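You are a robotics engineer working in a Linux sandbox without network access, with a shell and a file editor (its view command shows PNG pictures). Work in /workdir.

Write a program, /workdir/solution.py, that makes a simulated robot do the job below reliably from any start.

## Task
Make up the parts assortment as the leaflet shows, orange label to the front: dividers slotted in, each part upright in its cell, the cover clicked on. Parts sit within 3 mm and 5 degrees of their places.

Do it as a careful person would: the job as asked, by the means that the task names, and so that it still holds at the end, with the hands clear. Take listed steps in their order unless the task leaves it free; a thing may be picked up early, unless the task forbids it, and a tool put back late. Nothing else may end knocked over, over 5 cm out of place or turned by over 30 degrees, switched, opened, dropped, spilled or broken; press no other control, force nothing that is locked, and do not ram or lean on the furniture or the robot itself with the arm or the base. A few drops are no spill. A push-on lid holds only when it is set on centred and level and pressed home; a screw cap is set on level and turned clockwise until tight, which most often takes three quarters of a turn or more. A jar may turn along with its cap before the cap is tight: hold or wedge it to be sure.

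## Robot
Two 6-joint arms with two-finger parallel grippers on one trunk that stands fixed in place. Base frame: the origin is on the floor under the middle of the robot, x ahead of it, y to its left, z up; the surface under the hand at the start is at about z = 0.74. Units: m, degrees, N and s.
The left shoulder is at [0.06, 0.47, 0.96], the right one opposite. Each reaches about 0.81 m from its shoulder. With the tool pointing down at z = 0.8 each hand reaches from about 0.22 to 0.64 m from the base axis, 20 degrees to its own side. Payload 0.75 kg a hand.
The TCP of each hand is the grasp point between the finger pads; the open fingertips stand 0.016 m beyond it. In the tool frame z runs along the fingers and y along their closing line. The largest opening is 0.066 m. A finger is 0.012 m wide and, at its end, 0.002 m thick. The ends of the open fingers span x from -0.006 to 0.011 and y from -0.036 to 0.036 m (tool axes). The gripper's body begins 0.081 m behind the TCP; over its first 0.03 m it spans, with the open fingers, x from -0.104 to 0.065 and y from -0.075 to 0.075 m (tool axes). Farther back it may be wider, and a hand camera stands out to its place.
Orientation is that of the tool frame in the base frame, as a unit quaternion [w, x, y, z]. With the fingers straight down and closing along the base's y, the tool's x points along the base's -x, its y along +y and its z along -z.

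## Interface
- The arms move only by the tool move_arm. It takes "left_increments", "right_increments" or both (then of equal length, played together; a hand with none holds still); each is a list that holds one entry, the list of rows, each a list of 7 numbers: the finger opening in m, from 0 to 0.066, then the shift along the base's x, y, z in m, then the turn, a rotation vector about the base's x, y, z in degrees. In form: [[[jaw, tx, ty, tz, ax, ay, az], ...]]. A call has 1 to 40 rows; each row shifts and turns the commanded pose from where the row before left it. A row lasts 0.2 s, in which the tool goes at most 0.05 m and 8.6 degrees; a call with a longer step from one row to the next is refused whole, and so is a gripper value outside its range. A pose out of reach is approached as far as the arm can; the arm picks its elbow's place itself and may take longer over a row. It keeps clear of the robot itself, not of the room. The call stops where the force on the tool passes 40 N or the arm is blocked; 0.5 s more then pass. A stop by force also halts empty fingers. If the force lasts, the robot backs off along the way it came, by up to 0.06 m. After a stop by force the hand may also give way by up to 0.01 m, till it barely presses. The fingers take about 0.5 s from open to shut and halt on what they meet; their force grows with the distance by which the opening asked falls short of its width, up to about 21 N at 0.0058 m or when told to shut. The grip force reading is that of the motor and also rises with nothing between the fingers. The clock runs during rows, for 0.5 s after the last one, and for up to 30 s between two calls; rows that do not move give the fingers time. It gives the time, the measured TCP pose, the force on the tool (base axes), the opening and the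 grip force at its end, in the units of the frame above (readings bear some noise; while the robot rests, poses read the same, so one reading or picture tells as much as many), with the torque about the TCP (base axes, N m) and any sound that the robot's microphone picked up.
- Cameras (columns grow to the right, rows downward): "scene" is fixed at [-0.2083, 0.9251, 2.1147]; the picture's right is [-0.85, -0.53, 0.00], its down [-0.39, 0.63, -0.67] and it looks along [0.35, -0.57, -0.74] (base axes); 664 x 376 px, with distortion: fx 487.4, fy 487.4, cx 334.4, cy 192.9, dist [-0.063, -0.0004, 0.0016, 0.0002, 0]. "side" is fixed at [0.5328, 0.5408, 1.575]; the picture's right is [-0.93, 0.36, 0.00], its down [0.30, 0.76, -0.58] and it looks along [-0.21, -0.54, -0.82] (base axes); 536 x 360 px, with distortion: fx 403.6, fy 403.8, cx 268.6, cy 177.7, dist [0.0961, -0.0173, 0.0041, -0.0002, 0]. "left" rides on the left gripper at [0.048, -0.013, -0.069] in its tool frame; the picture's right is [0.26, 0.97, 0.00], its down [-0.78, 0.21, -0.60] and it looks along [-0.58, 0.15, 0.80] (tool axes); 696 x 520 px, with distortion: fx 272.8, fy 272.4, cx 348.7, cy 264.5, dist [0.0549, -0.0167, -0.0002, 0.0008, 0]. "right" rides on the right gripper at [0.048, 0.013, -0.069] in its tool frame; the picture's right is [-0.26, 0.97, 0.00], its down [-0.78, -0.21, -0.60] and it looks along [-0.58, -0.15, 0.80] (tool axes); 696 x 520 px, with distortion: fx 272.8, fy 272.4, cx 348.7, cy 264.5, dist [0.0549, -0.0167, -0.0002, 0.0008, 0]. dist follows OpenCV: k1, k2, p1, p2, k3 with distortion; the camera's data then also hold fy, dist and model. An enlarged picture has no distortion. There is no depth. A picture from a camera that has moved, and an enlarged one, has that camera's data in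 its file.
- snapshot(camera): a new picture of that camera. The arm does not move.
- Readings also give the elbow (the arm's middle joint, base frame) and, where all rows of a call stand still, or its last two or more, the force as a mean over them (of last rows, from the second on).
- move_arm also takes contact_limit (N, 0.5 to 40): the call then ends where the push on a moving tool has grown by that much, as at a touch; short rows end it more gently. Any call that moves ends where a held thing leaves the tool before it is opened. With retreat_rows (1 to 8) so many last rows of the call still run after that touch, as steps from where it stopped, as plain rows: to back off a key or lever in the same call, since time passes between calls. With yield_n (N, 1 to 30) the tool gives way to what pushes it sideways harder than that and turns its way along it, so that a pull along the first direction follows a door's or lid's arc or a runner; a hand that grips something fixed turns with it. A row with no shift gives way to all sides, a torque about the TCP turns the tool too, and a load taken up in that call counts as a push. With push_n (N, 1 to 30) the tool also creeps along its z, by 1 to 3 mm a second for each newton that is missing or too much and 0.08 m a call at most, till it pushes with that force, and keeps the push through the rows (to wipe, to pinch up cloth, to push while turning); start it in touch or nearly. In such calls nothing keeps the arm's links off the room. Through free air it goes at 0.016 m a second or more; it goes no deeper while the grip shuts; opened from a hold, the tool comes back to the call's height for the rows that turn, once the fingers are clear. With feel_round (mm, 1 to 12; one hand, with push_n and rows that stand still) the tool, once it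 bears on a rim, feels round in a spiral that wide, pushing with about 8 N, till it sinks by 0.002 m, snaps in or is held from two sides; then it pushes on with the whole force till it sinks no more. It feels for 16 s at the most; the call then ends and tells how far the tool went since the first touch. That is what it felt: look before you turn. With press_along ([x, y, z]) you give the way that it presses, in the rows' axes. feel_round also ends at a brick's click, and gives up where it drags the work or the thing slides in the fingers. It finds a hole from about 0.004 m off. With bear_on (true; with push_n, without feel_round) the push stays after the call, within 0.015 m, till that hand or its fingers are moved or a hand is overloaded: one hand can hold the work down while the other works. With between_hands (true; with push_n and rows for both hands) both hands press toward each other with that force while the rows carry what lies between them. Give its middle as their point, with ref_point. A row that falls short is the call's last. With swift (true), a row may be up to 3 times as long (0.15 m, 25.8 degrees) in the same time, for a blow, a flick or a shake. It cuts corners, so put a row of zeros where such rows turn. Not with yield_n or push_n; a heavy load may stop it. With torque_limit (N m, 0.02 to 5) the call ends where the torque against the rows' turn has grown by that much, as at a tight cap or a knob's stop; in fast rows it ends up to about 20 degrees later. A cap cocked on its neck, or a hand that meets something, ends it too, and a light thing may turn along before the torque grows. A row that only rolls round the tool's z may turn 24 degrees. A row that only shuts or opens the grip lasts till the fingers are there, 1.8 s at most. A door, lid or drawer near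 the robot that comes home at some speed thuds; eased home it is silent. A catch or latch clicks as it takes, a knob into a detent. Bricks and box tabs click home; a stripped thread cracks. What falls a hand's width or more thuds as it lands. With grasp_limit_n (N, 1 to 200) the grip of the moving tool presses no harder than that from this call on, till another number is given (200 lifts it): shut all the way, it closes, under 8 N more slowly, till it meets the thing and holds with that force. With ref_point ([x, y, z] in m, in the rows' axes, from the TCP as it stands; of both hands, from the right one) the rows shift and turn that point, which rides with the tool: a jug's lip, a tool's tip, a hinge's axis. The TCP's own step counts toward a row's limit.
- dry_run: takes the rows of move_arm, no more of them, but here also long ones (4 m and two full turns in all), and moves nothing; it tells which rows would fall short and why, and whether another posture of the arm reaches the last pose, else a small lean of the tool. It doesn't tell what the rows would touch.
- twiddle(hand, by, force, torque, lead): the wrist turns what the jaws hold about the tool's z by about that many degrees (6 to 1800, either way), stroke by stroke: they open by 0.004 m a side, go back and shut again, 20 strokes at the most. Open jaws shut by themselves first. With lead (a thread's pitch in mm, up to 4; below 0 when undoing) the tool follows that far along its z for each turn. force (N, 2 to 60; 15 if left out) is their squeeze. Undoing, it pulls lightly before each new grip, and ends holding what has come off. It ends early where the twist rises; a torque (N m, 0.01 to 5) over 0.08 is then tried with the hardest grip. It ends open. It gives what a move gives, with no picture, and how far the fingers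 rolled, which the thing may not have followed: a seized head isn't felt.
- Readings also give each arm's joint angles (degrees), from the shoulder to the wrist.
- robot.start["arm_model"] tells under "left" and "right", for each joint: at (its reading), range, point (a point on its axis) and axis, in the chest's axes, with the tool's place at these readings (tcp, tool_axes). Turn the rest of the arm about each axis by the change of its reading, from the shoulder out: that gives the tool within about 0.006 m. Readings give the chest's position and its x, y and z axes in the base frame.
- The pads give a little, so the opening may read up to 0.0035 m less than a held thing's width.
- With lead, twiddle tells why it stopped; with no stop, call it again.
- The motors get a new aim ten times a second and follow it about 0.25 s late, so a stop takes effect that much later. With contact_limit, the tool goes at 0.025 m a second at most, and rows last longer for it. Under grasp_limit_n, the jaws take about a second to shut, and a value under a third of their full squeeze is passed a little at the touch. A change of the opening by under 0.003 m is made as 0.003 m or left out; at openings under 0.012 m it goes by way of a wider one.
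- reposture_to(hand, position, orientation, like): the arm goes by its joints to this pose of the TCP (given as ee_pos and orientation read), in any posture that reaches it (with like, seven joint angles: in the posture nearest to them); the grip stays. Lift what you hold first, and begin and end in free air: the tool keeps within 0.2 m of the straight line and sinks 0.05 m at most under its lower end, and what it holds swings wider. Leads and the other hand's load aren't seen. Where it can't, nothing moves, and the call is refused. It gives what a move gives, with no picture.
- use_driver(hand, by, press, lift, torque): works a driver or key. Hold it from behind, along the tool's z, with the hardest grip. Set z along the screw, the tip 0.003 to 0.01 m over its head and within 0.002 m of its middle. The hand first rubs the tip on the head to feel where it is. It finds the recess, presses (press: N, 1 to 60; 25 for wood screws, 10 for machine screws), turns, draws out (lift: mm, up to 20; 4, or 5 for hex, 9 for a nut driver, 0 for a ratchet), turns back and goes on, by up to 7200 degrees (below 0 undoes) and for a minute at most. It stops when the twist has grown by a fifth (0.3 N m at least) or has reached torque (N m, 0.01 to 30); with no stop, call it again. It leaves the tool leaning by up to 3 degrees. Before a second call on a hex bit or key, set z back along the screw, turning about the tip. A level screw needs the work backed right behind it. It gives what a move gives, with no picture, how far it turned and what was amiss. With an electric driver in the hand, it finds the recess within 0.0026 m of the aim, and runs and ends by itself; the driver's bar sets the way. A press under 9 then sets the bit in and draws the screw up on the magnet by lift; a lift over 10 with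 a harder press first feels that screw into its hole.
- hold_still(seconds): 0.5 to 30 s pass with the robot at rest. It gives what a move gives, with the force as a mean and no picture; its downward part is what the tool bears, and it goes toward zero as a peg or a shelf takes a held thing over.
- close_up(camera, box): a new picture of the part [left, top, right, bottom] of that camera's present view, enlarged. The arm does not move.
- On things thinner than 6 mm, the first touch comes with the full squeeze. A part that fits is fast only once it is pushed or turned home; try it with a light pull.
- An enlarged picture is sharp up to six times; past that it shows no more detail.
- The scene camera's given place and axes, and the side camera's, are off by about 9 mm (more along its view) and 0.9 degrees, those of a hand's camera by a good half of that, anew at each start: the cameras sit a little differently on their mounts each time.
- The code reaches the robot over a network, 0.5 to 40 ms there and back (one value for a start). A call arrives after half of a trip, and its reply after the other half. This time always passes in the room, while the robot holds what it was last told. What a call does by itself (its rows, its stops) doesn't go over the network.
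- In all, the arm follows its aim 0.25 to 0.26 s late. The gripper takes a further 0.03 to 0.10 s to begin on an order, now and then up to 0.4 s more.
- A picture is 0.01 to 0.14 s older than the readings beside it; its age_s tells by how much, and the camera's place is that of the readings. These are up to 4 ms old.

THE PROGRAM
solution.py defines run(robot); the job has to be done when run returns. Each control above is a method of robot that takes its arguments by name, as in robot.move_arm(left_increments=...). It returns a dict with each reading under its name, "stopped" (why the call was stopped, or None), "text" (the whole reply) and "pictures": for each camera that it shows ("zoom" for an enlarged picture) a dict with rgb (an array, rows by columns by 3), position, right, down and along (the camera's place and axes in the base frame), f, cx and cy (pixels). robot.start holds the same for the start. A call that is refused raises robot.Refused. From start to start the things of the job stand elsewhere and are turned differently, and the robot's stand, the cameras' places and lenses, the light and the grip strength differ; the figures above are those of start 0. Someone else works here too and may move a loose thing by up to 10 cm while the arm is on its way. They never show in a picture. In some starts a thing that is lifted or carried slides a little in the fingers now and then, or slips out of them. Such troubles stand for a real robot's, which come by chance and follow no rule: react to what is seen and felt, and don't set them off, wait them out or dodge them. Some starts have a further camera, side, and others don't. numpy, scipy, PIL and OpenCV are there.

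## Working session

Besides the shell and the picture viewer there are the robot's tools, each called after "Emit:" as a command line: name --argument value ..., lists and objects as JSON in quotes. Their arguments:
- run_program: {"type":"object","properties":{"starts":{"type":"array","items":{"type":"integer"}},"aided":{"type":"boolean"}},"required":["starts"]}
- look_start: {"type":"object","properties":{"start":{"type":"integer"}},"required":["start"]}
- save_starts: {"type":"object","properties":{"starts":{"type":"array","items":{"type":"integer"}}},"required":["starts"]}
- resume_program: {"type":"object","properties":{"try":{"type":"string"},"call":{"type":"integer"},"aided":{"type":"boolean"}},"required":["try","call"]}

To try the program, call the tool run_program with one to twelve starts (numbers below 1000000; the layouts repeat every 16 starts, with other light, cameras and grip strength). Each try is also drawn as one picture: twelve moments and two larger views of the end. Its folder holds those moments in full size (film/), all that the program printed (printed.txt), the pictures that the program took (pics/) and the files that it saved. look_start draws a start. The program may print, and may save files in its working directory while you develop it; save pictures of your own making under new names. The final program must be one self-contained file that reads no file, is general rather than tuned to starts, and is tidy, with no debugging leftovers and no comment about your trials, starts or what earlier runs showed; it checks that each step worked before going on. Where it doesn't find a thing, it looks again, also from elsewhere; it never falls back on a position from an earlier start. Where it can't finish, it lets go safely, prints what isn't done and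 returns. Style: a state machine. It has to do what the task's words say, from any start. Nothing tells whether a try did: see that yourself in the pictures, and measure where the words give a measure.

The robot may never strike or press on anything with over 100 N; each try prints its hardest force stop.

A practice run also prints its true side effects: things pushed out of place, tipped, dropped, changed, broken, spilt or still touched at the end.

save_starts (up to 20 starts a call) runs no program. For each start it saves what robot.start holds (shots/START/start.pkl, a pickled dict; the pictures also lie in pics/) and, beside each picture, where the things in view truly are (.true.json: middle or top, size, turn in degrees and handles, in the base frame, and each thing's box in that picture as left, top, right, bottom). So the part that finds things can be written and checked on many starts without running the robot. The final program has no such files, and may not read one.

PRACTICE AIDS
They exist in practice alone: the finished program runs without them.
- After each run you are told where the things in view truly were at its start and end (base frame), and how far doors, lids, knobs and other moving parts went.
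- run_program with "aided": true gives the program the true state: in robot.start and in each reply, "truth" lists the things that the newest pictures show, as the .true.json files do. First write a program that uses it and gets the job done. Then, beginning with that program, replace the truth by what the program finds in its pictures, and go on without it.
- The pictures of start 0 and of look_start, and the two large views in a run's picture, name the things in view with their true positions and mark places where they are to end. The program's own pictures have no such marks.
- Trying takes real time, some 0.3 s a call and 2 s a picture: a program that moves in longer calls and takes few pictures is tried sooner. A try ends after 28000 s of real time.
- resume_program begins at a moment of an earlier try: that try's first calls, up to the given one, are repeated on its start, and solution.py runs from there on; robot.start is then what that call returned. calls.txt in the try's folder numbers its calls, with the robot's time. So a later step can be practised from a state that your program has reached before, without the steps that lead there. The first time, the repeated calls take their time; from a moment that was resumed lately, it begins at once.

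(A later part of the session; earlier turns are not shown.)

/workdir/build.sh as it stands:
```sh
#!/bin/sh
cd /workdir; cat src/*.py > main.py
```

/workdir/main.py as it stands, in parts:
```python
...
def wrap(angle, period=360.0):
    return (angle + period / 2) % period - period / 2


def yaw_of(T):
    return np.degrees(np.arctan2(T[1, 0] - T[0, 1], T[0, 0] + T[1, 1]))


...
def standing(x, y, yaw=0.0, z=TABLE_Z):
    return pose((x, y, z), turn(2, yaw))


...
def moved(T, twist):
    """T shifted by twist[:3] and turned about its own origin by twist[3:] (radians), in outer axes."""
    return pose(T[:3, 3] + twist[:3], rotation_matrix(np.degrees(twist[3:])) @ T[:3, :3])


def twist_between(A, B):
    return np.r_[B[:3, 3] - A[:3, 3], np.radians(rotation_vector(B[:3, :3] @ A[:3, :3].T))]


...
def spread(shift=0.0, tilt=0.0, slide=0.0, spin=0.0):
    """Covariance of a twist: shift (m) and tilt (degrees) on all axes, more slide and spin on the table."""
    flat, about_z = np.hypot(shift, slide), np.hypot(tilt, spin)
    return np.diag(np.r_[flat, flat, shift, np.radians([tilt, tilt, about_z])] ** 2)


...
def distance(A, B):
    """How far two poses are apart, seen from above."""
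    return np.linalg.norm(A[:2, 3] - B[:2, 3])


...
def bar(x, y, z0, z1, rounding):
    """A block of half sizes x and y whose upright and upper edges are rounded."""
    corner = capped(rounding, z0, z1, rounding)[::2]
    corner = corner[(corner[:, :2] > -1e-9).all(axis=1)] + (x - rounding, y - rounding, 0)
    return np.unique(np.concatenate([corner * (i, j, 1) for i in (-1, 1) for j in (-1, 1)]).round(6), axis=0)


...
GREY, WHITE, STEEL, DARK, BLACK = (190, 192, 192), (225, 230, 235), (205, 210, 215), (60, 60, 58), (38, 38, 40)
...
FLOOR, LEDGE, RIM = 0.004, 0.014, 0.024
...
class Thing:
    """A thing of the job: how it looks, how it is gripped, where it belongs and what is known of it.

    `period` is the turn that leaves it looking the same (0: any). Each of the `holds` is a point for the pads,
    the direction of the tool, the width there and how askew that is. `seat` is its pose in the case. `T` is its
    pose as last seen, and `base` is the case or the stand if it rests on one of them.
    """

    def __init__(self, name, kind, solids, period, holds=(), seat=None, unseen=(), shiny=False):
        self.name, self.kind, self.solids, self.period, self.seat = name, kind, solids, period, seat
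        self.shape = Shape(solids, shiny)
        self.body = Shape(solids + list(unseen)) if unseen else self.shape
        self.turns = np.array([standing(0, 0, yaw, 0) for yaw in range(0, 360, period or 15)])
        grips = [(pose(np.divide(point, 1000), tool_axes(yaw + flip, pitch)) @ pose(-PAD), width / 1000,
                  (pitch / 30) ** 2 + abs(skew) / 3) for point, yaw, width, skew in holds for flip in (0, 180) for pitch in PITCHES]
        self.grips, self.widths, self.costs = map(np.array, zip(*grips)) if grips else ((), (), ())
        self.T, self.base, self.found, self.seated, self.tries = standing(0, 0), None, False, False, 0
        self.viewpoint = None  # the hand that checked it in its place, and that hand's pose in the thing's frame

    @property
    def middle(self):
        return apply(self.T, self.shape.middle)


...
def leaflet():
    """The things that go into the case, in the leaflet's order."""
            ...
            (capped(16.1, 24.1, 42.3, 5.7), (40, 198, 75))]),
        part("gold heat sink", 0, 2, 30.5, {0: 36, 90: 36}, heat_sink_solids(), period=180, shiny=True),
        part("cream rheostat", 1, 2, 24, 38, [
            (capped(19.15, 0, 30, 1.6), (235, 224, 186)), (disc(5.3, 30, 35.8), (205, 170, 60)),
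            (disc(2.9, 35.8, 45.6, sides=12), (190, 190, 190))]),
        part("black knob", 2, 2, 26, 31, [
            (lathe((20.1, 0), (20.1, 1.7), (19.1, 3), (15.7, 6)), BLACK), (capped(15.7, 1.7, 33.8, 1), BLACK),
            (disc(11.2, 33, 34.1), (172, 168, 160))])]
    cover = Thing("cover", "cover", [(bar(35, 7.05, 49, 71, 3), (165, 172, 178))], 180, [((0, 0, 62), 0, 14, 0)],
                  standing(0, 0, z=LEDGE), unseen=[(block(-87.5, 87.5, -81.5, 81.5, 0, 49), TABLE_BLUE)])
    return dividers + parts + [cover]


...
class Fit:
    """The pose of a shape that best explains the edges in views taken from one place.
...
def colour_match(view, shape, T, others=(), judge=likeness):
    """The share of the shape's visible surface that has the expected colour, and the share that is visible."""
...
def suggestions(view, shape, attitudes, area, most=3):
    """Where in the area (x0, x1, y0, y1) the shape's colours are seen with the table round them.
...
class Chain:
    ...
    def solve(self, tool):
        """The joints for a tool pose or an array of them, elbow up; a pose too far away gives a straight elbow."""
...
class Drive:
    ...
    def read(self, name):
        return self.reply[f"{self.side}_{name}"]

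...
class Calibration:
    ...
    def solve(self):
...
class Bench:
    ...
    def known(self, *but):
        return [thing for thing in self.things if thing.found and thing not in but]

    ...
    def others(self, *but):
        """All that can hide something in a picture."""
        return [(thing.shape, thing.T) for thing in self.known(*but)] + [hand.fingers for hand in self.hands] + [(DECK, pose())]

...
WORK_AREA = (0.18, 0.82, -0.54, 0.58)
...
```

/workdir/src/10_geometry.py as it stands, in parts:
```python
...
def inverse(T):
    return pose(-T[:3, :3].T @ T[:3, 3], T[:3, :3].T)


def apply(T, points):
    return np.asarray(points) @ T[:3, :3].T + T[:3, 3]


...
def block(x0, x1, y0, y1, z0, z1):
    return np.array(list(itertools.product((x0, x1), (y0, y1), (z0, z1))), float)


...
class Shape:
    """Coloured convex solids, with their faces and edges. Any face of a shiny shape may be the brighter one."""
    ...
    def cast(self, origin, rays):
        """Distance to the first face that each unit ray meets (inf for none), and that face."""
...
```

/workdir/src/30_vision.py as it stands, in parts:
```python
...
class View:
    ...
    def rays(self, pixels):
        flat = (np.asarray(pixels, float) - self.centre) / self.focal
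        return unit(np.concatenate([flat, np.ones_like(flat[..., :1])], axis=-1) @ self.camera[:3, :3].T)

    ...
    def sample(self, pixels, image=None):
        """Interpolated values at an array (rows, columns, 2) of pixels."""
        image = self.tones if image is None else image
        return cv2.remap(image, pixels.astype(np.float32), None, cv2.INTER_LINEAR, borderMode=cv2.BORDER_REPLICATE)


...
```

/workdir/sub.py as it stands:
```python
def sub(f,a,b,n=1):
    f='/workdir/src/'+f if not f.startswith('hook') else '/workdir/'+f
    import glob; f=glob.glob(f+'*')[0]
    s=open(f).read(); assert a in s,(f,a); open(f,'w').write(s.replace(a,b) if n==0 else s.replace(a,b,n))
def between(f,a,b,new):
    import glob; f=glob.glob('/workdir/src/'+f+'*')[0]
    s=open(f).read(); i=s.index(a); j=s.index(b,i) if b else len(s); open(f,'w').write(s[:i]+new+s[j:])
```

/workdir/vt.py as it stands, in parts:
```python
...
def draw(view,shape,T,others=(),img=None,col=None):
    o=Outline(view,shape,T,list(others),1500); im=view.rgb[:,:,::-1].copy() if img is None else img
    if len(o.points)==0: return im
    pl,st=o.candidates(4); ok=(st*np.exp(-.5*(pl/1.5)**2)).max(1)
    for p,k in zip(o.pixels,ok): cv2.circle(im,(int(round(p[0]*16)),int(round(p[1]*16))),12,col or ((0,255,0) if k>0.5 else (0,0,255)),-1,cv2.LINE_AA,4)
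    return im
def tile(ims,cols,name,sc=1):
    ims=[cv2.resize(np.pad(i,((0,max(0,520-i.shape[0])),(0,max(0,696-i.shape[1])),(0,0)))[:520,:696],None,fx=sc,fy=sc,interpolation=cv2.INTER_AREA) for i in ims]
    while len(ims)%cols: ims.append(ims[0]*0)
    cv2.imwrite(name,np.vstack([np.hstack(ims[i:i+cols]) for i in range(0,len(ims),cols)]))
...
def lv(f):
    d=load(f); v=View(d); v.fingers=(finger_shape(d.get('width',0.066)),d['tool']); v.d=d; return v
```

View /workdir/my/m.png

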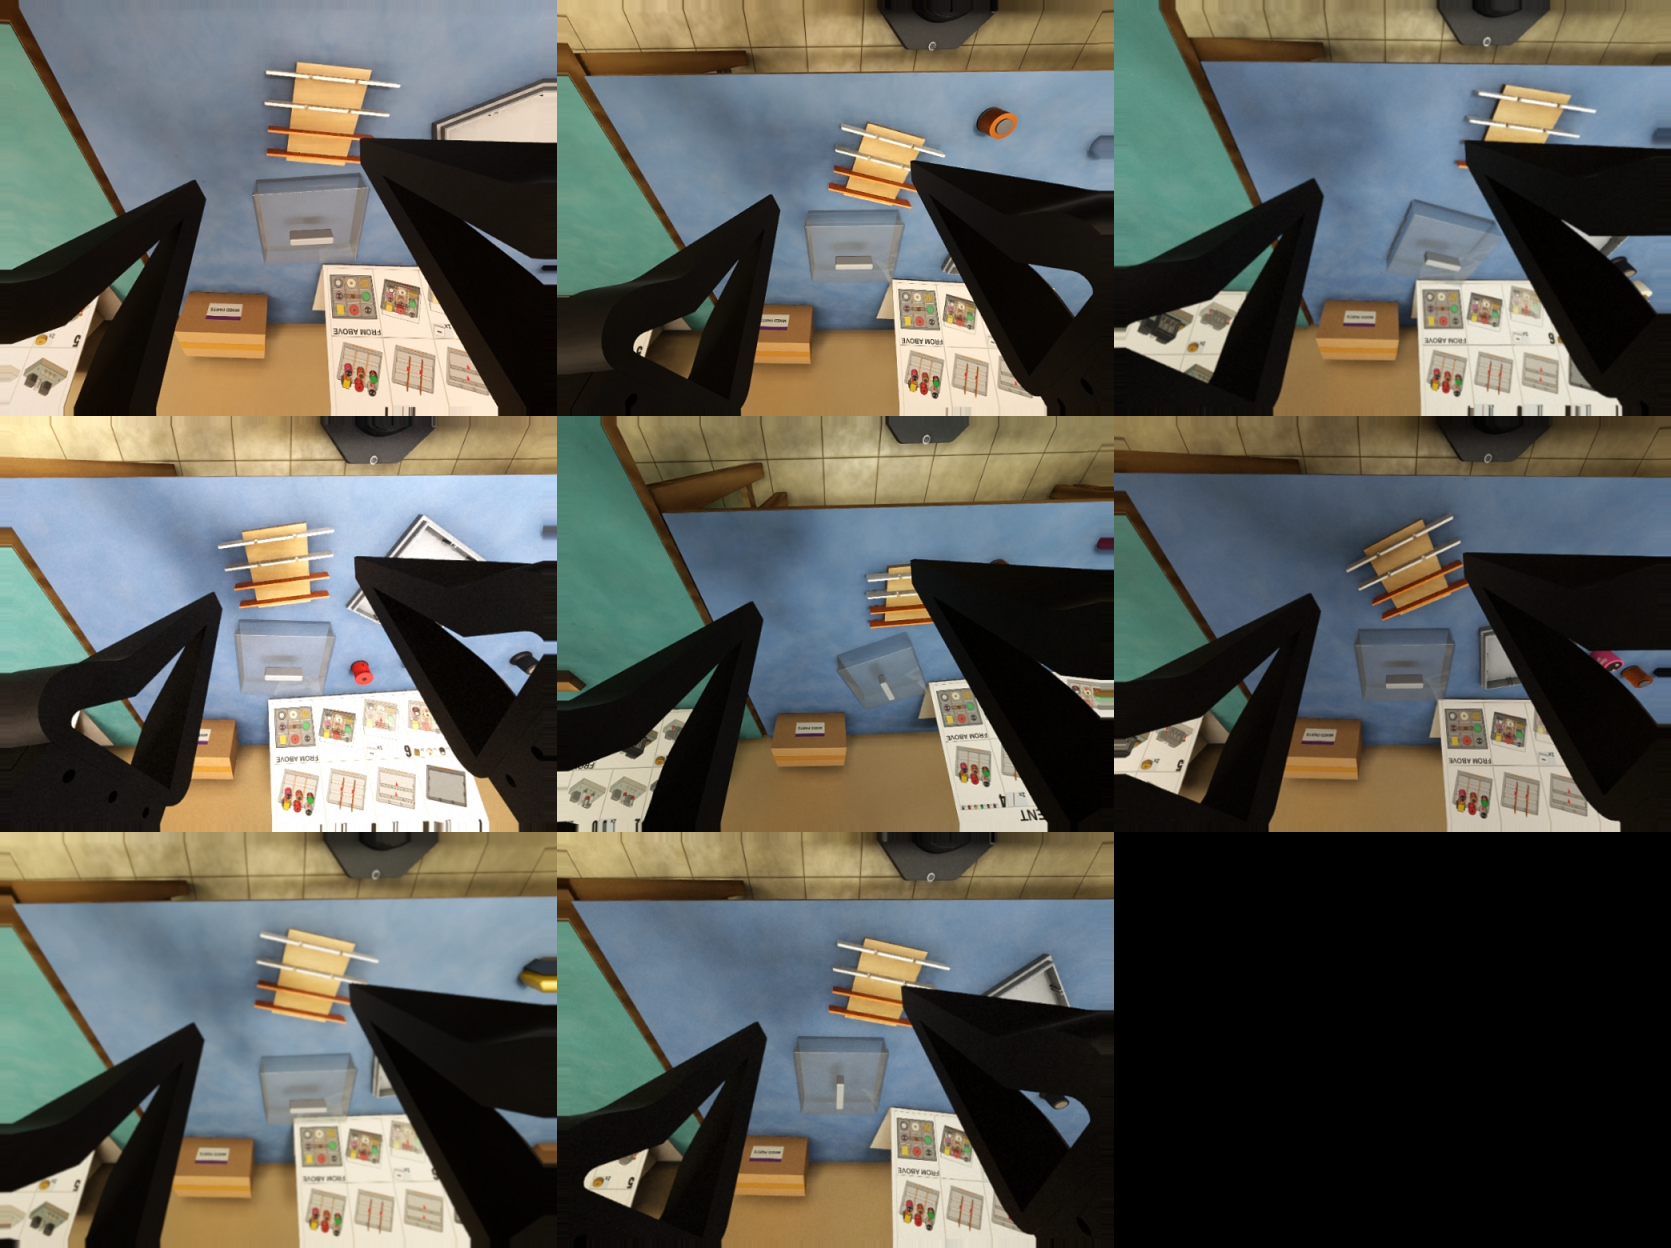

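```bash
cd /workdir; cat > t26.py <<'E'
from vt import *
def rgb_of(t):
    mix=np.array([[0.25,0.25,0.25],[0.7,0,-0.7],[-0.5,1,-0.5]]); return np.exp(np.linalg.solve(mix,t))-20
S=Shape([(block(-87.5,87.5,-81.5,81.5,0,49),GREY),(block(-34,34,-6,6,49,71),GREY)])
for s in (2,4,5,6,7,9,12,13):
  for k in range(3):
    v=lv(f'runs/016_start{s}/right{k}'); T=[T for n,T in v.d['all'] if 'cover' in n][0]
    px=np.stack(np.meshgrid(np.arange(20,676,1),np.arange(20,500,1)),-1); r=v.rays(px.reshape(-1,2))
    d,f=S.cast(apply(inverse(T),v.eye),r@T[:3,:3]); hid=v.sample(px,v.hidden).ravel()>0; t=v.sample(px,v.tints).reshape(-1,3)
    ok=np.isfinite(d)&~hid
    if ok.sum()<500: continue
    out=[]
    for so in (0,1):
        for top in (True,False):
            m=ok&(S.solid[f]==so)&((S.normals[f,2]>.5)==top)
            out.append(rgb_of(np.median(t[m],0)).round(0) if m.sum()>10 else None)
    print(s,k,ok.sum(),*out)
E
python3 t26.py
```

```text
2 0 14991 [123. 142. 168.] [ 90. 111. 141.] [186. 198. 210.] [101. 104. 111.]
2 1 12955 [116. 133. 157.] [ 81. 100. 128.] [172. 183. 192.] [ 90.  95. 102.]
2 2 38206 [119. 135. 157.] None [176. 185. 191.] [127. 139. 155.]
4 0 10822 [120. 139. 167.] [ 94. 120. 155.] [190. 199. 214.] [111. 116. 127.]
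4 1 9289 [114. 130. 155.] [ 87. 111. 144.] [176. 184. 196.] [102. 107. 117.]
4 2 29438 [116. 132. 154.] [ 83. 105. 136.] [147. 152. 158.] [79. 84. 95.]
5 0 11085 [124. 145. 174.] [ 91. 117. 154.] [184. 196. 211.] [106. 116. 129.]
5 1 3349 [116. 132. 154.] [ 88. 112. 146.] None None
5 2 30727 [112. 129. 150.] [ 83. 105. 136.] [132. 136. 138.] [78. 85. 94.]
6 0 11127 [108. 127. 154.] [ 83. 106. 139.] [156. 174. 191.] [106. 115. 127.]
6 1 8466 [114. 134. 161.] [ 91. 117. 152.] None [106. 116. 130.]
6 2 31146 [111. 129. 152.] [ 79. 102. 134.] [131. 142. 152.] [75. 84. 97.]
7 0 7657 [119. 138. 168.] [ 98. 125. 165.] [199. 207. 222.] [125. 134. 149.]
7 1 3093 [107. 123. 147.] [ 84. 106. 139.] None None
7 2 19784 [110. 126. 147.] [ 65.  82. 105.] [159. 164. 169.] [ 86.  94. 103.]
9 0 10757 [117. 137. 164.] [ 90. 114. 147.] [195. 206. 215.] [ 99. 104. 113.]
9 1 4503 [127. 144. 167.] [ 92. 116. 148.] None None
9 2 28295 [115. 131. 150.] [ 81.  98. 121.] [162. 168. 169.] [89. 93. 97.]
12 0 10029 [113. 131. 156.] [ 94. 120. 154.] [137. 150. 168.] [110. 119. 129.]
12 1 3132 [109. 128. 154.] [ 87. 112. 145.] None None
12 2 24874 [108. 125. 146.] [ 97. 118. 147.] [118. 126. 132.] [ 87.  95. 102.]
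13 0 10943 [117. 135. 161.] [ 89. 113. 146.] [188. 198. 209.] [101. 106. 114.]
13 1 9806 [115. 132. 156.] [ 88. 112. 145.] [183. 193. 203.] [ 87.  94. 104.]
13 2 31276 [118. 135. 156.] [ 75.  94. 121.] [162. 170. 174.] [59. 65. 73.]
```

```bash
cd /workdir; cat sub.py; grep -n "\.body" src/*.py | wc -l; python3 - <<'E'
from sub import *
import re,glob
for f in glob.glob('src/*.py'):
    s=open(f).read(); s=s.replace('self.body = Shape(solids + list(unseen)) if unseen else self.shape','self.opaque = Shape(solids[clear:]) if clear else self.shape'); s=re.sub(r'\.body\b','.shape',s); open(f,'w').write(s)
sub('20','seat=None, unseen=(), shiny=False','seat=None, clear=0, shiny=False')
sub('20',"""    pose as last seen, and `base` is the case or the stand if it rests on one of them.
""","""    pose as last seen, and `base` is the case or the stand if it rests on one of them. The first `clear` solids
    hide nothing.
""")
between('20','    cover = Thing("cover"','    return dividers + parts','''    cover = Thing("cover", "cover", period=180, holds=[((0, 0, 62), 0, 14, 0)], seat=standing(0, 0, z=LEDGE), clear=2, solids=[
        (block(-87.5, 87.5, -81.5, 81.5, 0, 48.8), (174, 220, 286)), (block(-87.5, 87.5, -81.5, 81.5, 48.8, 49), (117, 133, 155)),
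        (bar(35, 7.05, 49, 70.9, 3), (180, 194, 212)), (bar(34.7, 6.7, 69.4, 71, 1.6), (176, 184, 192))])
''')
sub('60','return [(thing.shape, thing.T) for thing in self.known(*but)]','return [(thing.opaque, thing.T) for thing in self.known(*but)]')
E
sh build.sh; sed -n '/cover = Thing/,/return div/p' main.py
cat > t27.py <<'E'
from vt import *
cov=leaflet()[-1]; ims=[]
for s in (2,4,5,6,7,9,12,13):
  for nm in ('right0','right2','cover_clear'):
    v=lv(f'runs/016_start{s}/{nm}'); T=[T for n,T in v.d['all'] if 'cover' in n][0]
    f=Fit([v],cov.shape,moved(T,np.r_[.006,-.005,0,0,0,.06]),spread(.002,.4,.008,6),[v.fingers]); c=colour_match(v,cov.shape,f.T,[v.fingers])
    sg=suggestions(v,cov.shape,[standing(0,0,y) for y in range(0,180,15)],WORK_AREA,most=4) if nm!='cover_clear' else []
    print(s,nm,'e%.2f c%.2f v%.2f n%d'%(f.score,*c,f.points),(twist_between(T,f.T)*[1e3,1e3,1e3,57,57,57]).round(1),['%.2f:%d/%d'%(a,1e3*distance(B,T),wrap(yaw_of(B)-yaw_of(T),180)) for a,B in sg])
    if s in(2,6,12): ims.append(draw(v,cov.shape,f.T,[v.fingers]))
tile(ims,3,'my/m.png',0.8)
E
python3 t27.py
```

```text
def sub(f,a,b,n=1):
    f='/workdir/src/'+f if not f.startswith('hook') else '/workdir/'+f
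    import glob; f=glob.glob(f+'*')[0]
    s=open(f).read(); assert a in s,(f,a); open(f,'w').write(s.replace(a,b) if n==0 else s.replace(a,b,n))
def between(f,a,b,new):
    import glob; f=glob.glob('/workdir/src/'+f+'*')[0]
    s=open(f).read(); i=s.index(a); j=s.index(b,i) if b else len(s); open(f,'w').write(s[:i]+new+s[j:])
13
    cover = Thing("cover", "cover", period=180, holds=[((0, 0, 62), 0, 14, 0)], seat=standing(0, 0, z=LEDGE), clear=2, solids=[
        (block(-87.5, 87.5, -81.5, 81.5, 0, 48.8), (174, 220, 286)), (block(-87.5, 87.5, -81.5, 81.5, 48.8, 49), (117, 133, 155)),
        (bar(35, 7.05, 49, 70.9, 3), (180, 194, 212)), (bar(34.7, 6.7, 69.4, 71, 1.6), (176, 184, 192))])
    return dividers + parts + [cover]
        self.stand, self.cover = Thing("stand", "stand", STAND, 360), self.steps[-1]
        self.things = [self.case, self.stand] + self.steps
        self.edge = None
        for thing, groove in zip(self.steps, GROOVES):
            thing.T, thing.base = self.stand.T @ groove, self.stand

    @property
    def free_hands(self):
        return [hand for hand in self.hands if not hand.load]

    def known(self, *but):
        return [thing for thing in self.things if thing.found and thing not in but]

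    def resting_on(self, base):
        return [thing for thing in self.things if thing.base is base]

    def relocate(self, thing, T):
        """Notes a new pose of a thing, and of all that rests on it."""
        for load in self.resting_on(thing):
            load.T, load.found = T @ inverse(thing.T) @ load.T, True
        thing.T, thing.found = T, True

    def seat(self, thing, like):
        """The thing's place in the case, turned as much like this pose as it may be."""
        return min(self.case.T @ thing.seat @ thing.turns, key=lambda T: abs(wrap(yaw_of(T) - yaw_of(like))))

    def assembly(self, base, kinds=("divider",), but=None):
        """One shape for a thing and those of these kinds that rest on it, and the list of them all."""
        loads = [thing for thing in self.resting_on(base) if thing.kind in kinds and thing is not but]
        solids = [solid for load in loads for solid in placed_solids(load.solids, inverse(base.T) @ load.T)]
        return Shape(base.solids + solids) if loads else base.shape, [base] + loads

    def others(self, *but):
        """All that can hide something in a picture."""
        return [(thing.opaque, thing.T) for thing in self.known(*but)] + [hand.fingers for hand in self.hands] + [(DECK, pose())]

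    def cloud(self, *but):
        return np.concatenate([apply(thing.T, thing.shape.cloud) for thing in self.known(*but)])

    def top(self, thing):
        return apply(thing.T, thing.shape.points)[:, 2].max()

    def height_between(self, A, B, reach, *but):
        """The top of the highest thing within reach of the way from A to B."""
        way = np.linspace(A[:2, 3], B[:2, 3], 20)
        floor = DECK.high[2] + 0.015 if way[:, 0].min() < DECK.high[0] + reach - 0.05 else TABLE_Z
        return max([floor] + [self.top(thing) for thing in self.known(*but)
                                if np.linalg.norm(way - thing.middle[:2], axis=1).min() < reach + thing.shape.radius])

    @staticmethod
    def gap(tool, opening, cloud):
        """How far the gripper stays from the cloud, the robot's own deck and, but for its fingertips, the table."""
        gripper = gripper_shape(round(min(opening, OPEN), 3))
        near = cloud[np.abs(cloud - tool[:3, 3]).max(axis=1) < 0.16]
        x, _, z = apply(tool, gripper.points).T
        above = z - TABLE_Z + np.where(gripper.points[:, 2] > 0, 0.004, -0.005)
        return min(above.min(), np.maximum(x - DECK.high[0], z - DECK.high[2]).min() - 0.012, gripper.clearance(apply(inverse(tool), near)).min(initial=1.0))

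    def crowding(self, tool, opening, cloud):
        gap = self.gap(tool, opening, cloud)
        return (max(0.009 - gap, 0) / 0.005) ** 2 if gap > 0.001 else np.inf

    def plan(self, thing, goal, start=None):
        """The best hand and grip for taking a thing from its place to the goal, or None."""
        start, cloud, best = thing.T if start is None else start, self.cloud(thing), None
        cloud = cloud[np.min([np.linalg.norm(cloud - T[:3, 3], axis=1) for T in (start, goal)], axis=0) < 0.2]
        goals, known = goal @ thing.turns, {}

        def crowding(tool, opening):
            key = tuple(tool[:3].round(4).ravel() + 0.0)
            if key not in known:
                known[key] = self.crowding(tool, opening, cloud)
            return known[key]

        for hand in self.free_hands:
            takes, puts = start @ thing.grips, goals[:, None] @ thing.grips
            costs = hand.effort(takes) + hand.effort(puts) + thing.costs
            for turned, grip in zip(*np.unravel_index(np.argsort(costs, axis=None), costs.shape)):
                cost = costs[turned, grip]
                if cost >= (best.cost if best else 20):
                    break
                cost += crowding(takes[grip], thing.widths[grip] + 0.01) + crowding(puts[turned, grip], thing.widths[grip] + 0.006)
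                if cost < (best.cost if best else 20):
                    best = Plan(cost, hand, thing, grip, goals[turned])
        return best

    def plan_held(self, hand, goal):
        """The best way to turn the thing in a hand for setting it down at the goal, or None."""
        thing, goals, cloud = hand.load, goal @ hand.load.turns, self.cloud(hand.load)
        tools = goals @ inverse(hand.hold)
        costs = [effort + self.crowding(tool, hand.width + 0.007, cloud) if np.isfinite(effort) else np.inf
                 for tool, effort in zip(tools, hand.effort(tools, least=0))]
        return Plan(min(costs), hand, thing, None, goals[np.argmin(costs)]) if np.isfinite(min(costs)) else None

    def plan_down(self, hand):
        """The best way to set the thing in a hand down on a free spot, or None."""
        for spot in self.free_spots(hand.load, []):
            plans = [self.plan_held(hand, standing(*spot, yaw)) for yaw in range(0, hand.load.period or 1, 30)]
            if any(plans):
                return min(filter(None, plans), key=lambda plan: plan.cost)
        return None

    def free_spots(self, thing, avoid):
        """Free places on the table, away from the poses of the case in `avoid`, handiest first."""
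        cloud = cKDTree(np.concatenate([self.cloud(thing)[:, :2]] + [apply(T, CASE.cloud[::8])[:, :2] for T in avoid]))
        spots = np.array(list(itertools.product(np.arange(self.edge + 0.06, 0.58, 0.02), np.arange(-0.46, 0.47, 0.02))))
        room = cloud.query(spots)[0] - thing.shape.radius
        reach = np.linalg.norm(spots - self.hands[0].chain.shoulder[:2], axis=1)
        costs = np.abs(reach - 0.4) / 0.1 + np.maximum(0.05 - room, 0) / 0.015 + np.linalg.norm(spots - thing.middle[:2], axis=1) / 0.4
        return [spots[k] for k in np.argsort(costs) if room[k] > 0.02]

    def plan_aside(self, thing, avoid, then=None):
        """The best plan for setting a thing down on a free spot, from where it can go on to the pose `then`."""
        plans = []
        for spot in self.free_spots(thing, avoid):
            if not any(np.isfinite(hand.effort(standing(*spot) @ thing.grips)).any()
                       and np.isfinite(hand.effort(thing.T @ thing.grips)).any() for hand in self.hands):
                continue
            for yaw in range(0, thing.period or 1, 45):
                first = self.plan(thing, standing(*spot, yaw))
                second = first and (self.plan(thing, then, start=first.goal) if then is not None else first._replace(cost=0))
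                plans += [first._replace(cost=first.cost + second.cost)] if second else []
            if plans and (min(plan.cost for plan in plans) < 2.5 or len(plans) > 12):
                break
        return min(plans, key=lambda plan: plan.cost, default=None)

    def strain(self, case, things):
        """How hard it is to put each of the things into the case at this pose, with the hand that is next to it."""
        costs = []
        for thing in things:
            hand = self.hands[0] if thing.kind == "part" else min(self.hands, key=lambda hand: abs(hand.chain.shoulder[1] - thing.T[1, 3]))
            costs.append(min(8.0, np.min(hand.effort(case @ thing.seat @ thing.grips) + thing.costs)))
        return np.array(costs)

    def route(self, things):
        """The poses by which the case best slides to a place for working on the things, and the parts in its way."""
        start, load = self.case.T, self.resting_on(self.case)
        parts = [thing for thing in self.known(*load) if thing.kind == "part"]
        fixed = self.cloud(self.case, *parts, *load)[::3]
        points = np.concatenate([[thing.middle for thing in parts] + [np.zeros(3)], fixed[np.abs(fixed[:, 1]) < 0.35]])
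        spin = wrap(FRONT - yaw_of(start))
        share = np.linspace(0, 1, 31)
        early, late = np.minimum(2 * share, 1), np.maximum(2 * share - 1, 0)
        routes = []
        for x, y in itertools.product(max(self.edge + 0.095, 0.335) + np.arange(0, 0.09, 0.02), np.arange(-0.06, 0.09, 0.015)):
            strains = self.strain(standing(x, y, FRONT), things)
            for angle in (spin, spin - 360 * np.sign(spin))[:1 + (abs(spin) > 140)]:
                for slid, turned in ((share, share), (early, late), (late, early))[:1 + 2 * (abs(spin) > 15)]:
                    path = [standing(*(start[:2, 3] + a * ((x, y) - start[:2, 3])), yaw_of(start) + b * angle) for a, b in zip(slid, turned)]
                    gaps = np.array([np.linalg.norm(np.maximum(np.abs(apply(inverse(T), points)[:, :2]) - CASE.high[:2], 0), axis=1)
                                     for T in path])
                    blocked = gaps[1:].min(axis=0) < np.minimum(np.r_[[0.036] * len(parts), [0.012] * (len(points) - len(parts))], gaps[0] - 0.001)
                    blocked[:len(parts)] |= gaps[-1, :len(parts)] < 0.03
                    cost = 3 * strains[0] + strains.sum() + 2 * blocked[:len(parts)].sum() + abs(angle) / 90 + (slid is not share)
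                    if not blocked[len(parts):].any():
                        routes.append((cost, path, list(itertools.compress(parts, blocked))))
        return min(routes, key=lambda route: route[0], default=(0, None, None))[1:]

    def stroke(self, path):
        """The hand and grip that drag the case farthest along the path, and how far that is."""
        case, best = self.case, None
        load = self.resting_on(case)
        inside = np.concatenate([apply(thing.T, thing.shape.cloud) for thing in load] + [np.zeros((1, 3))])
        outside = self.cloud(case, *load)
        for hand in self.free_hands:
            tools = np.array(path)[:, None] @ case.grips
            efforts = hand.effort(tools)
            counts = np.cumprod(np.isfinite(efforts), axis=0).sum(axis=0)
            for grip in np.argsort(-counts):
                count = counts[grip]
                if count < 4 or best and -count / 4 > best[0].cost:
                    break
                cost = efforts[:count, grip].max() + 1.5 * case.costs[grip] + self.crowding(tools[0, grip], 0.012, inside) - count / 4
                cost += max(self.crowding(tool, 0.016, outside) for tool in tools[:count:3, grip]) if np.isfinite(cost) else 0
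                if cost < (best[0].cost if best else np.inf):
                    best = Plan(cost, hand, case, grip, path[count - 1]), path[:count]
        return best or (None, None)


# ----------------------------------------------------------------------------------------------- eyes

WORK_AREA = (0.18, 0.82, -0.54, 0.58)
LOOKOUTS = [(0.29, 0.10, 1.0, -25), (0.28, 0.36, 1.0, -15), (0.5, 0.22, 0.98, -15), (0.42, 0.08, 0.94, -50),
            (0.52, 0.42, 0.95, -15), (0.36, 0.24, 0.93, 10), (0.33, 0.42, 0.92, -60)]
HOME = LOOKOUTS[1]


def lookout(hand, spot):
    """The tool pose for one of the lookouts, which are written for the left hand."""
    x, y, z, yaw = spot
    side = np.sign(hand.chain.shoulder[1])
    return pose((x, side * y, z), tool_axes(side * yaw, 0))


class Eyes:
    """Finds and measures things with the hand cameras, and keeps the bench up to date."""

    def __init__(self, bench):
        self.bench = bench

    def vantage(self, hand, target, away, yaw=None, above=15, least_pitch=0):
        """A pose from which the hand sees the target, looking towards yaw or else outward; None if out of reach."""
        yaw = np.degrees(np.arctan2(*(target - hand.chain.shoulder)[1::-1])) if yaw is None else yaw
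        poses = (hand.facing(target, away, yaw, pitch, above) for pitch in range(least_pitch, 50, 3))
        return next((T for T in poses if hand.margin(T) > 8 and T[2, 3] > TABLE_Z + 0.1), None)

    def fit(self, view, thing, guess, doubt, but=None, more=()):
        shape, members = self.bench.assembly(thing, but=but)
        others = self.bench.others(*members)
        fit = Fit([view, *more], shape, guess, doubt, others)
        fit.colour, fit.visible = colour_match(view, shape, fit.T, others)
        fit.good = fit.score > 0.68 or fit.score > {"divider": 0.45, "part": 0.5}.get(thing.kind, 0.55) and fit.colour > 0.22
        return fit

    def close_view(self, hand, thing, T, margin=0.012):
        return hand.picture(apply(T, block(*np.ravel([thing.shape.low - margin, thing.shape.high + margin], order="F"))))

    def measure(self, hand, thing, slide=0.004, spin=2.0, but=None):
        """Measures a thing again near its known place. Returns whether it is there."""
        if thing.kind in ("case", "stand"):
            view = hand.picture()
        else:
            view = self.close_view(hand, thing, thing.T)
        doubt = spread(0.0008, 0.6, slide, spin) if thing.base else spread(0.002, 0.4, slide, spin)
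        guess = thing.T if thing.base or tilt_of(thing.T) > 3 else standing(*thing.T[:2, 3], yaw_of(thing.T))
        fit = self.fit(view, thing, guess, doubt * (1, 1, 1, 1, 1, 1 if thing.period else 1e-3), but)
        if fit.good:
            self.bench.relocate(thing, fit.T)
        return fit.good

    def look_at(self, hand, thing, **doubts):
        """Measures a thing and what it rests on, and looks round for it if it has been moved."""
        for target, options in [(thing.base, dict(but=thing))] * bool(thing.base) + [(thing, doubts)]:
            if not self.measure(hand, target, **options):
                target.found = False
                return False
        return True

    def side_view(self, helper):
        """The other hand's picture of the case, with its camera placed so that the case is where it is known to be."""
        case = self.bench.case
        view = self.close_view(helper, case, lifted(case.T, 0.015), margin=0.02)
        fit = self.fit(view, case, case.T, spread(0.003, 0.5))
        view.camera = case.T @ inverse(fit.T) @ view.camera
        return [view] if fit.good else []
< truncated lines 258-441 >
...  self.eyes.scan(hand, self.missing())
        if self.missing():
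            return self.fail("not found: " + ", ".join(thing.name for thing in self.missing()))
        return self.choose

    def read_label(self):
        """Tells the case's front from its back."""
        sides = sorted(self.case.T @ self.case.turns, key=lambda T: -T[0, 1])
        for aside, side, hand in itertools.product((0, 30, -30, 55, -55), sides, self.hands[::-1]):
            vantage = self.eyes.vantage(hand, apply(side, LABEL.middle), 0.24, yaw_of(side) + 90 + aside, least_pitch=15)
            if vantage is not None and not self.go(hand, vantage) and self.eyes.measure(hand, self.case):
                side = min(self.case.T @ self.case.turns, key=lambda T: abs(wrap(yaw_of(T) - yaw_of(side))))
                shows = self.eyes.label_shows(hand, side)
                if shows is not None:
                    self.case.T = side if shows else side @ self.case.turns[1]
                    return self.choose
        return self.fail("the label was not found")

    # deciding

    def choose(self):
        bench = self.bench
        todo = [thing for thing in bench.steps if not thing.seated]
        if self.missing():
            return self.search
        if not todo:
            return self.finish
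        if todo[0].tries > 7:
            return self.fail(f"the {todo[0].name} would not go into its place")
        if todo[0] is bench.cover and not self.inspected and not any(hand.load for hand in self.hands):
            return self.inspect
        askew = abs(wrap(yaw_of(self.case.T) - FRONT)) > 7
        if askew or bench.strain(self.case.T, todo).max() > (3.5 if todo == bench.steps else 5):
            path, in_way = bench.route(todo)
            if path and (askew or distance(path[-1], self.case.T) > 0.012):
                if in_way:
                    self.plan = bench.plan_aside(in_way[0], path, path[-1] @ in_way[0].seat)
                    return self.pick if self.plan else self.fail(f"the {in_way[0].name} is in the case's way")
                self.plan, self.path = bench.stroke(path)
                return self.drag if self.plan else self.fail("the case can't be gripped")
        thing = todo[0]
        holder = next((hand for hand in self.hands if hand.load is thing), None)
        goal = self.case.T @ thing.seat
        if holder:
            self.plan = bench.plan_held(holder, goal) or bench.plan_down(holder)
            return self.carry if self.plan else self.fail(f"the {thing.name} can't be brought to its place")
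        self.plan = bench.plan(thing, goal)
        if thing.kind != "divider" and (not self.plan or self.plan.cost > 5):
            aside = bench.plan_aside(thing, [], goal)
            self.plan = aside if aside and (not self.plan or aside.cost + 1.5 < self.plan.cost) else self.plan
        return self.pick if self.plan else self.fail(f"the {thing.name} can't be reached")

    # handling

    def grasp(self):
        """Closes the fingers on the planned thing. Returns the state to go on with if that fails."""
        _, hand, thing, index, _ = self.plan
        grip, width, planned = thing.grips[index], thing.widths[index], thing.T
        cloud = self.bench.cloud(thing)
        play = next((play for play in (0.02, 0.015) if self.bench.gap(planned @ grip, width + play, cloud) > 0.004), 0.01)
        if self.go(hand, self.hover(planned @ grip, gripper_shape(OPEN).points, self.bench.top(thing) + 0.004), width + play):
            return self.choose
        if not self.eyes.look_at(hand, thing) or distance(thing.T, planned) > 0.012:
            return self.choose
        tool = thing.T @ grip
        stopped = hand.line(lifted(tool, hand.tool[2, 3] - tool[2, 3] - 0.008), tool)
        if not stopped and self.eyes.measure(hand, thing, slide=0.0015, spin=1):
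            hand.settle(thing.T @ grip, near(0.0015, 0.0015), tries=4)
            hand.set_jaw(0, rows=3)
            if max(width - 0.008, 0.0008) < hand.width < width + 0.004:
                return None
        self.let_go(hand, width + 0.012)
        return self.choose

    def let_go(self, hand, opening):
        """Opens the fingers and rises clear of the thing."""
        hand.relax()
        hand.set_jaw(opening, rows=3)
        hand.load = None
        hand.line(lifted(hand.tool, 0.045))

    def drag(self):
        """Slides the case along the planned path, holding it by a wall."""
        hand, case = self.plan.hand, self.case
        case.tries += 1
        if case.tries > 12:
            return self.fail("the case would not go to its place")
        failed = self.grasp()
        if failed:
            return failed
        hold = inverse(case.T) @ hand.tool
        height = case.T[2, 3] - TABLE_Z + 0.002
        hand.line(*(lifted(T @ hold, height) for T in self.path[1:]), step=0.012)
        reached = hand.tool @ inverse(hold)
        self.bench.relocate(case, standing(*reached[:2, 3], yaw_of(reached)))
        self.let_go(hand, 0.014)
        vantage = self.eyes.vantage(hand, case.middle, 0.22)
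        if vantage is not None:
            self.go(hand, vantage)
        self.eyes.look_at(hand, case, slide=0.008, spin=5)
        return self.choose

    def pick(self):
        _, hand, thing, index, goal = self.plan
        thing.tries += 1
        failed = self.grasp()
        if failed:
            return failed
        hand.load, hand.hold, thing.base = thing, inverse(hand.tool) @ thing.T, None
        hand.hold[1, 3] -= apply(hand.hold, apply(thing.grips[index], PAD))[1]
        stopped = not hand.settle(lifted(hand.tool, 0.035), near(0.01, 0.004), tries=3)
        if not self.holds(hand):
            return self.lost
        self.plan = self.bench.plan_held(hand, goal)
        return self.carry if self.plan and not stopped else self.choose

    def holds(self, hand):
        """Whether the thing is still in the fingers; notes how it lies there."""
        if hand.width > 0.0008 and hand.load.kind != "divider":
            self.eyes.measure_load(hand)
        return hand.width > 0.0008

    def lost(self):
        """The thing is no longer in the fingers."""
        hand, thing = self.plan.hand, self.plan.thing
        self.let_go(hand, OPEN)
        thing.found = False
        return self.search

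    def carry(self):
        _, hand, thing, _, goal = self.plan
        into_case = distance(goal, self.case.T @ thing.seat) < 0.02
        over = self.bench.height_between(goal, goal, thing.shape.radius, thing)
        self.go(hand, self.hover(goal @ inverse(hand.hold), apply(hand.hold, thing.shape.points), over))
        if not self.holds(hand):
            return self.lost
        if into_case:
            planned = self.case.T
            if not self.eyes.look_at(hand, self.case) or distance(self.case.T, planned) > 0.012:
                return self.choose
            self.plan = self.plan._replace(goal=self.bench.seat(thing, goal))
            return self.lower if thing.kind == "part" else self.insert
        tool = goal @ inverse(hand.hold)
        hand.line(lifted(tool, 0.006))
        hand.line(lifted(tool, -0.002), free=False)
        self.let_go(hand, hand.width + 0.014)
        thing.T = goal
        self.eyes.look_at(hand, thing)
        return self.choose

    def take_aim(self):
        """Measures the case and the thing in the hand from close by. Returns the tool pose that seats it, or None."""
        _, hand, thing, _, goal = self.plan
        if not self.eyes.measure(hand, self.case, slide=0.002, spin=1):
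            return None
        if thing.kind == "part":
            self.eyes.measure_load(hand)
        elif not self.eyes.measure_load(hand, self.eyes.side_view(self.other(hand))):
            return None
        self.plan = self.plan._replace(goal=self.bench.seat(thing, goal))
        return self.plan.goal @ inverse(hand.hold)

    def lower(self):
        """Sets a part down in the middle of its cell."""
        _, hand, thing, _, goal = self.plan
        planned = goal @ inverse(hand.hold)
        hand.settle(lifted(planned, hand.tool[2, 3] - planned[2, 3] - 0.004), near(0.002, 0.01), tries=3)
        tool = None if hand.line(lifted(planned, 0.004)) else self.take_aim()
        if tool is None or distance(tool, planned) > 0.006:
            return self.withdraw
        hand.settle(lifted(tool, 0.0003), near(0.0009, 0.0013), tries=8)
        return self.release

    def insert(self):
        """Lowers a divider into its slots, or the cover over the case's wall, while the other hand watches."""
        _, hand, thing, _, goal = self.plan
        helper, depth = self.other(hand), RIM - thing.seat[2, 3]
        watch = self.eyes.vantage(helper, self.case.middle, 0.41, -55 * np.sign(helper.chain.shoulder[1]), above=-22)
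        if watch is not None:
            self.travel(helper, watch)
        tool = goal @ inverse(hand.hold)
        offset = 0.0005 * unit((hand.chain.shoulder - tool[:3, 3]) * (1, 1, 0))  # a blocked arm gives way outward
        for across in (0, 0, 0.0008, -0.0008, 0.0004, -0.0004):
            hand.line(lifted(tool, depth + 0.008))
            tool = self.take_aim()
            if tool is None:
                break
            aim = shifted(tool, offset + across * goal[:3, 1])
            hand.settle(lifted(aim, depth + 0.0035), near(0.0012, 0.003, lever=0.08), tries=8)
            hand.wiggle(lifted(aim, depth - 0.008), 0.45, rows=14)
            tool = self.take_aim()
            if tool is None:
                break
            if self.stands_over(thing) < depth - 0.003:
                hand.line(lifted(tool, -0.004), free=False)
                if thing.kind == "cover":
                    hand.send([hand.command] * 8, push_n=22, press_along=[0, 0, -1])
                if hand.tool[2, 3] < tool[2, 3] + 0.002:
                    return self.release
            downhill = (thing.T[:3, 2] - self.case.T[:3, 2]) * (1, 1, 0)
            offset += 0.0007 * unit(downhill) * (np.linalg.norm(downhill) > 0.025) * (1 if thing.kind == "divider" else -1)
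        return self.withdraw

    def stands_over(self, thing):
        """How far the highest end of a thing is above its planned place."""
        return np.max(apply(thing.T, thing.shape.points)[:, 2] - apply(self.plan.goal, thing.shape.points)[:, 2])

    def withdraw(self):
        hand = self.plan.hand
        self.plan.thing.tries += 1
        hand.line(lifted(hand.tool, 0.05))
        return self.choose if self.holds(hand) else self.lost

    def release(self):
        _, hand, thing, _, goal = self.plan
        self.let_go(hand, hand.width + (0.009 if thing.kind == "part" else 0.012))
        thing.T, thing.base, thing.viewpoint = goal, self.case, (hand, inverse(goal) @ hand.tool)
        self.check(hand, thing, 0.002)
        return self.choose

    def check(self, hand, thing, tolerance):
        """Measures a thing in the case and notes whether it sits in its place."""
        thing.seated = False
        if self.eyes.look_at(hand, thing, slide=0.0015, spin=1.5):
            seat = self.bench.seat(thing, thing.T)
            turned = abs(wrap(yaw_of(seat) - yaw_of(thing.T))) if thing.period else 0
            thing.seated = near(tolerance, 0.0025)(twist_between(seat, thing.T)) and max(turned, tilt_of(inverse(seat) @ thing.T)) < 3.2
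            if thing.seated and thing.kind == "divider":
                thing.T = seat
        return thing.seated

    def inspect(self):
        """Goes over all parts once more before the cover closes them in."""
        for thing in self.bench.steps:
            if thing.kind == "part" and thing.found and self.case.found:
                hand, viewpoint = thing.viewpoint
                self.go(hand, lifted(thing.T @ viewpoint, 0.01))
                self.check(hand, thing, 0.0023)
        self.inspected = all(thing.seated for thing in self.bench.steps[:-1])
        return self.choose

    # ending

    def finish(self):
        self.go(self.hands[0], lookout(self.hands[0], HOME))
        print("The assortment is made up.")

    def give_up(self):
        for hand in self.hands:
            if hand.load:
                self.let_go(hand, OPEN)
        self.go(self.hands[0], lookout(self.hands[0], HOME))
        print(f"Stopped because {self.trouble}.")
        print("Not done:", ", ".join(thing.name for thing in self.bench.steps if not thing.seated))


def run(robot):
    Job(robot).run()
2 right0 e0.66 c0.97 v1.00 n267 [ 3.8  1.5 -5.1 -0.1  0.  -0. ] ['0.96:31/-79', '0.95:3/10', '0.80:232/-4', '0.73:109/-64']
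2 right2 e0.70 c0.95 v0.74 n226 [ 1.9  2.  -2.8  0.2  0.5  0. ] ['0.82:59/-4', '0.80:37/-4', '0.73:66/10', '0.69:125/55']
2 cover_clear e0.61 c0.95 v0.60 n205 [ 2.3  2.3 -2.7  0.8  0.3  0. ] []
4 right0 e0.72 c0.97 v1.00 n230 [ 6.1 -1.2 -6.2 -0.2 -0.1  0.8] ['0.98:13/89', '0.95:32/0', '0.66:113/-60', '0.66:239/0']
4 right2 e0.65 c0.97 v0.99 n336 [ 2.6 -0.9 -2.9  0.3  0.3  1. ] ['0.93:8/0', '0.86:59/29', '0.80:84/14', '0.64:160/-15']
4 cover_clear e0.57 c0.97 v0.57 n292 [ 3.8 -0.1 -2.3  1.2 -0.1  1. ] []
5 right0 e0.61 c0.96 v1.00 n249 [-1.9  0.3 -1.6 -0.5  0.  -0.5] ['0.91:37/32', '0.87:67/62', '0.77:136/-72', '0.76:235/-72']
5 right2 e0.72 c0.96 v0.99 n331 [ 0.4 -0.1 -4.6  0.1  0.2 -0.2] ['0.92:14/2', '0.87:40/-72', '0.64:145/-12', '0.51:120/17']
5 cover_clear e0.63 c0.93 v0.58 n325 [ 0.6  1.  -3.6  0.9  0.8 -0.2] []
6 right0 e0.61 c0.97 v1.00 n234 [ 4.1 -0.5 -5.4 -0.1 -0.3 -0.2] ['0.98:9/1', '0.59:204/-88', '0.58:169/-73', '0.58:225/1']
6 right2 e0.66 c0.96 v0.97 n324 [ 1.   1.1 -0.2  0.2  0.1 -0.4] ['0.89:14/1', '0.82:56/31', '0.79:64/61', '0.69:104/1']
6 cover_clear e0.46 c0.97 v0.56 n324 [ 3.4 -0.6 -3.5  1.  -0.2 -0.2] []
7 right0 e0.75 c0.96 v1.00 n187 [ 2.2 -0.6 -7.   0.3  0.3  0.3] ['0.95:21/-9', '0.92:43/-84', '0.80:118/80', '0.69:287/-24']
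7 right2 e0.69 c0.96 v0.99 n325 [ 0.3 -0.5 -3.   0.2  0.7  0.4] ['0.93:9/-9', '0.88:26/50', '0.73:172/65', '0.70:199/-84']
7 cover_clear e0.54 c0.85 v0.57 n433 [ 5.  -0.7 -6.8  0.5  0.6  0.2] []
9 right0 e0.69 c0.97 v1.00 n231 [ 2.6  1.2 -4.2 -0.1 -0.4  0.3] ['0.96:9/0', '0.94:32/-75', '0.65:137/89', '0.56:250/89']
9 right2 e0.75 c0.95 v0.95 n318 [-1.1  0.2 -2.3  0.2  0.1  0.4] ['0.85:20/-15', '0.79:33/-45', '0.77:51/14', '0.73:83/59']
9 cover_clear e0.65 c0.97 v0.51 n292 [-0.   0.5 -2.3  1.  -0.2  0.4] []
12 right0 e0.53 c0.96 v1.00 n220 [-1.6  0.9 -6.1 -0.1 -0.3  0.1] ['0.89:51/12', '0.88:16/-2', '0.87:62/-2', '0.86:36/87']
12 right2 e0.60 c0.96 v0.94 n333 [-3.5 -2.1 -0.2  0.1 -0.1  0.1] ['0.89:66/-2', '0.84:36/27', '0.76:74/87', '0.75:107/27']
12 cover_clear e0.35 c0.93 v0.51 n398 [-0.9 -3.8 -5.4  0.6  0.6  0.3] []
13 right0 e0.82 c0.98 v1.00 n223 [ 2.5 -0.8 -7.1 -0.1 -0.2  0.2] ['1.01:7/0', '0.67:228/-89', '0.58:179/-89', '0.58:190/-29']
13 right2 e0.71 c0.95 v0.98 n328 [-0.7 -0.8 -1.6  0.4  0.2  0.2] ['0.90:13/-89', '0.85:48/-59', '0.83:25/-29', '0.78:100/15']
13 cover_clear e0.62 c0.96 v0.54 n298 [ 1.4 -1.7 -3.8  1.1 -0.4  0.4] []
```

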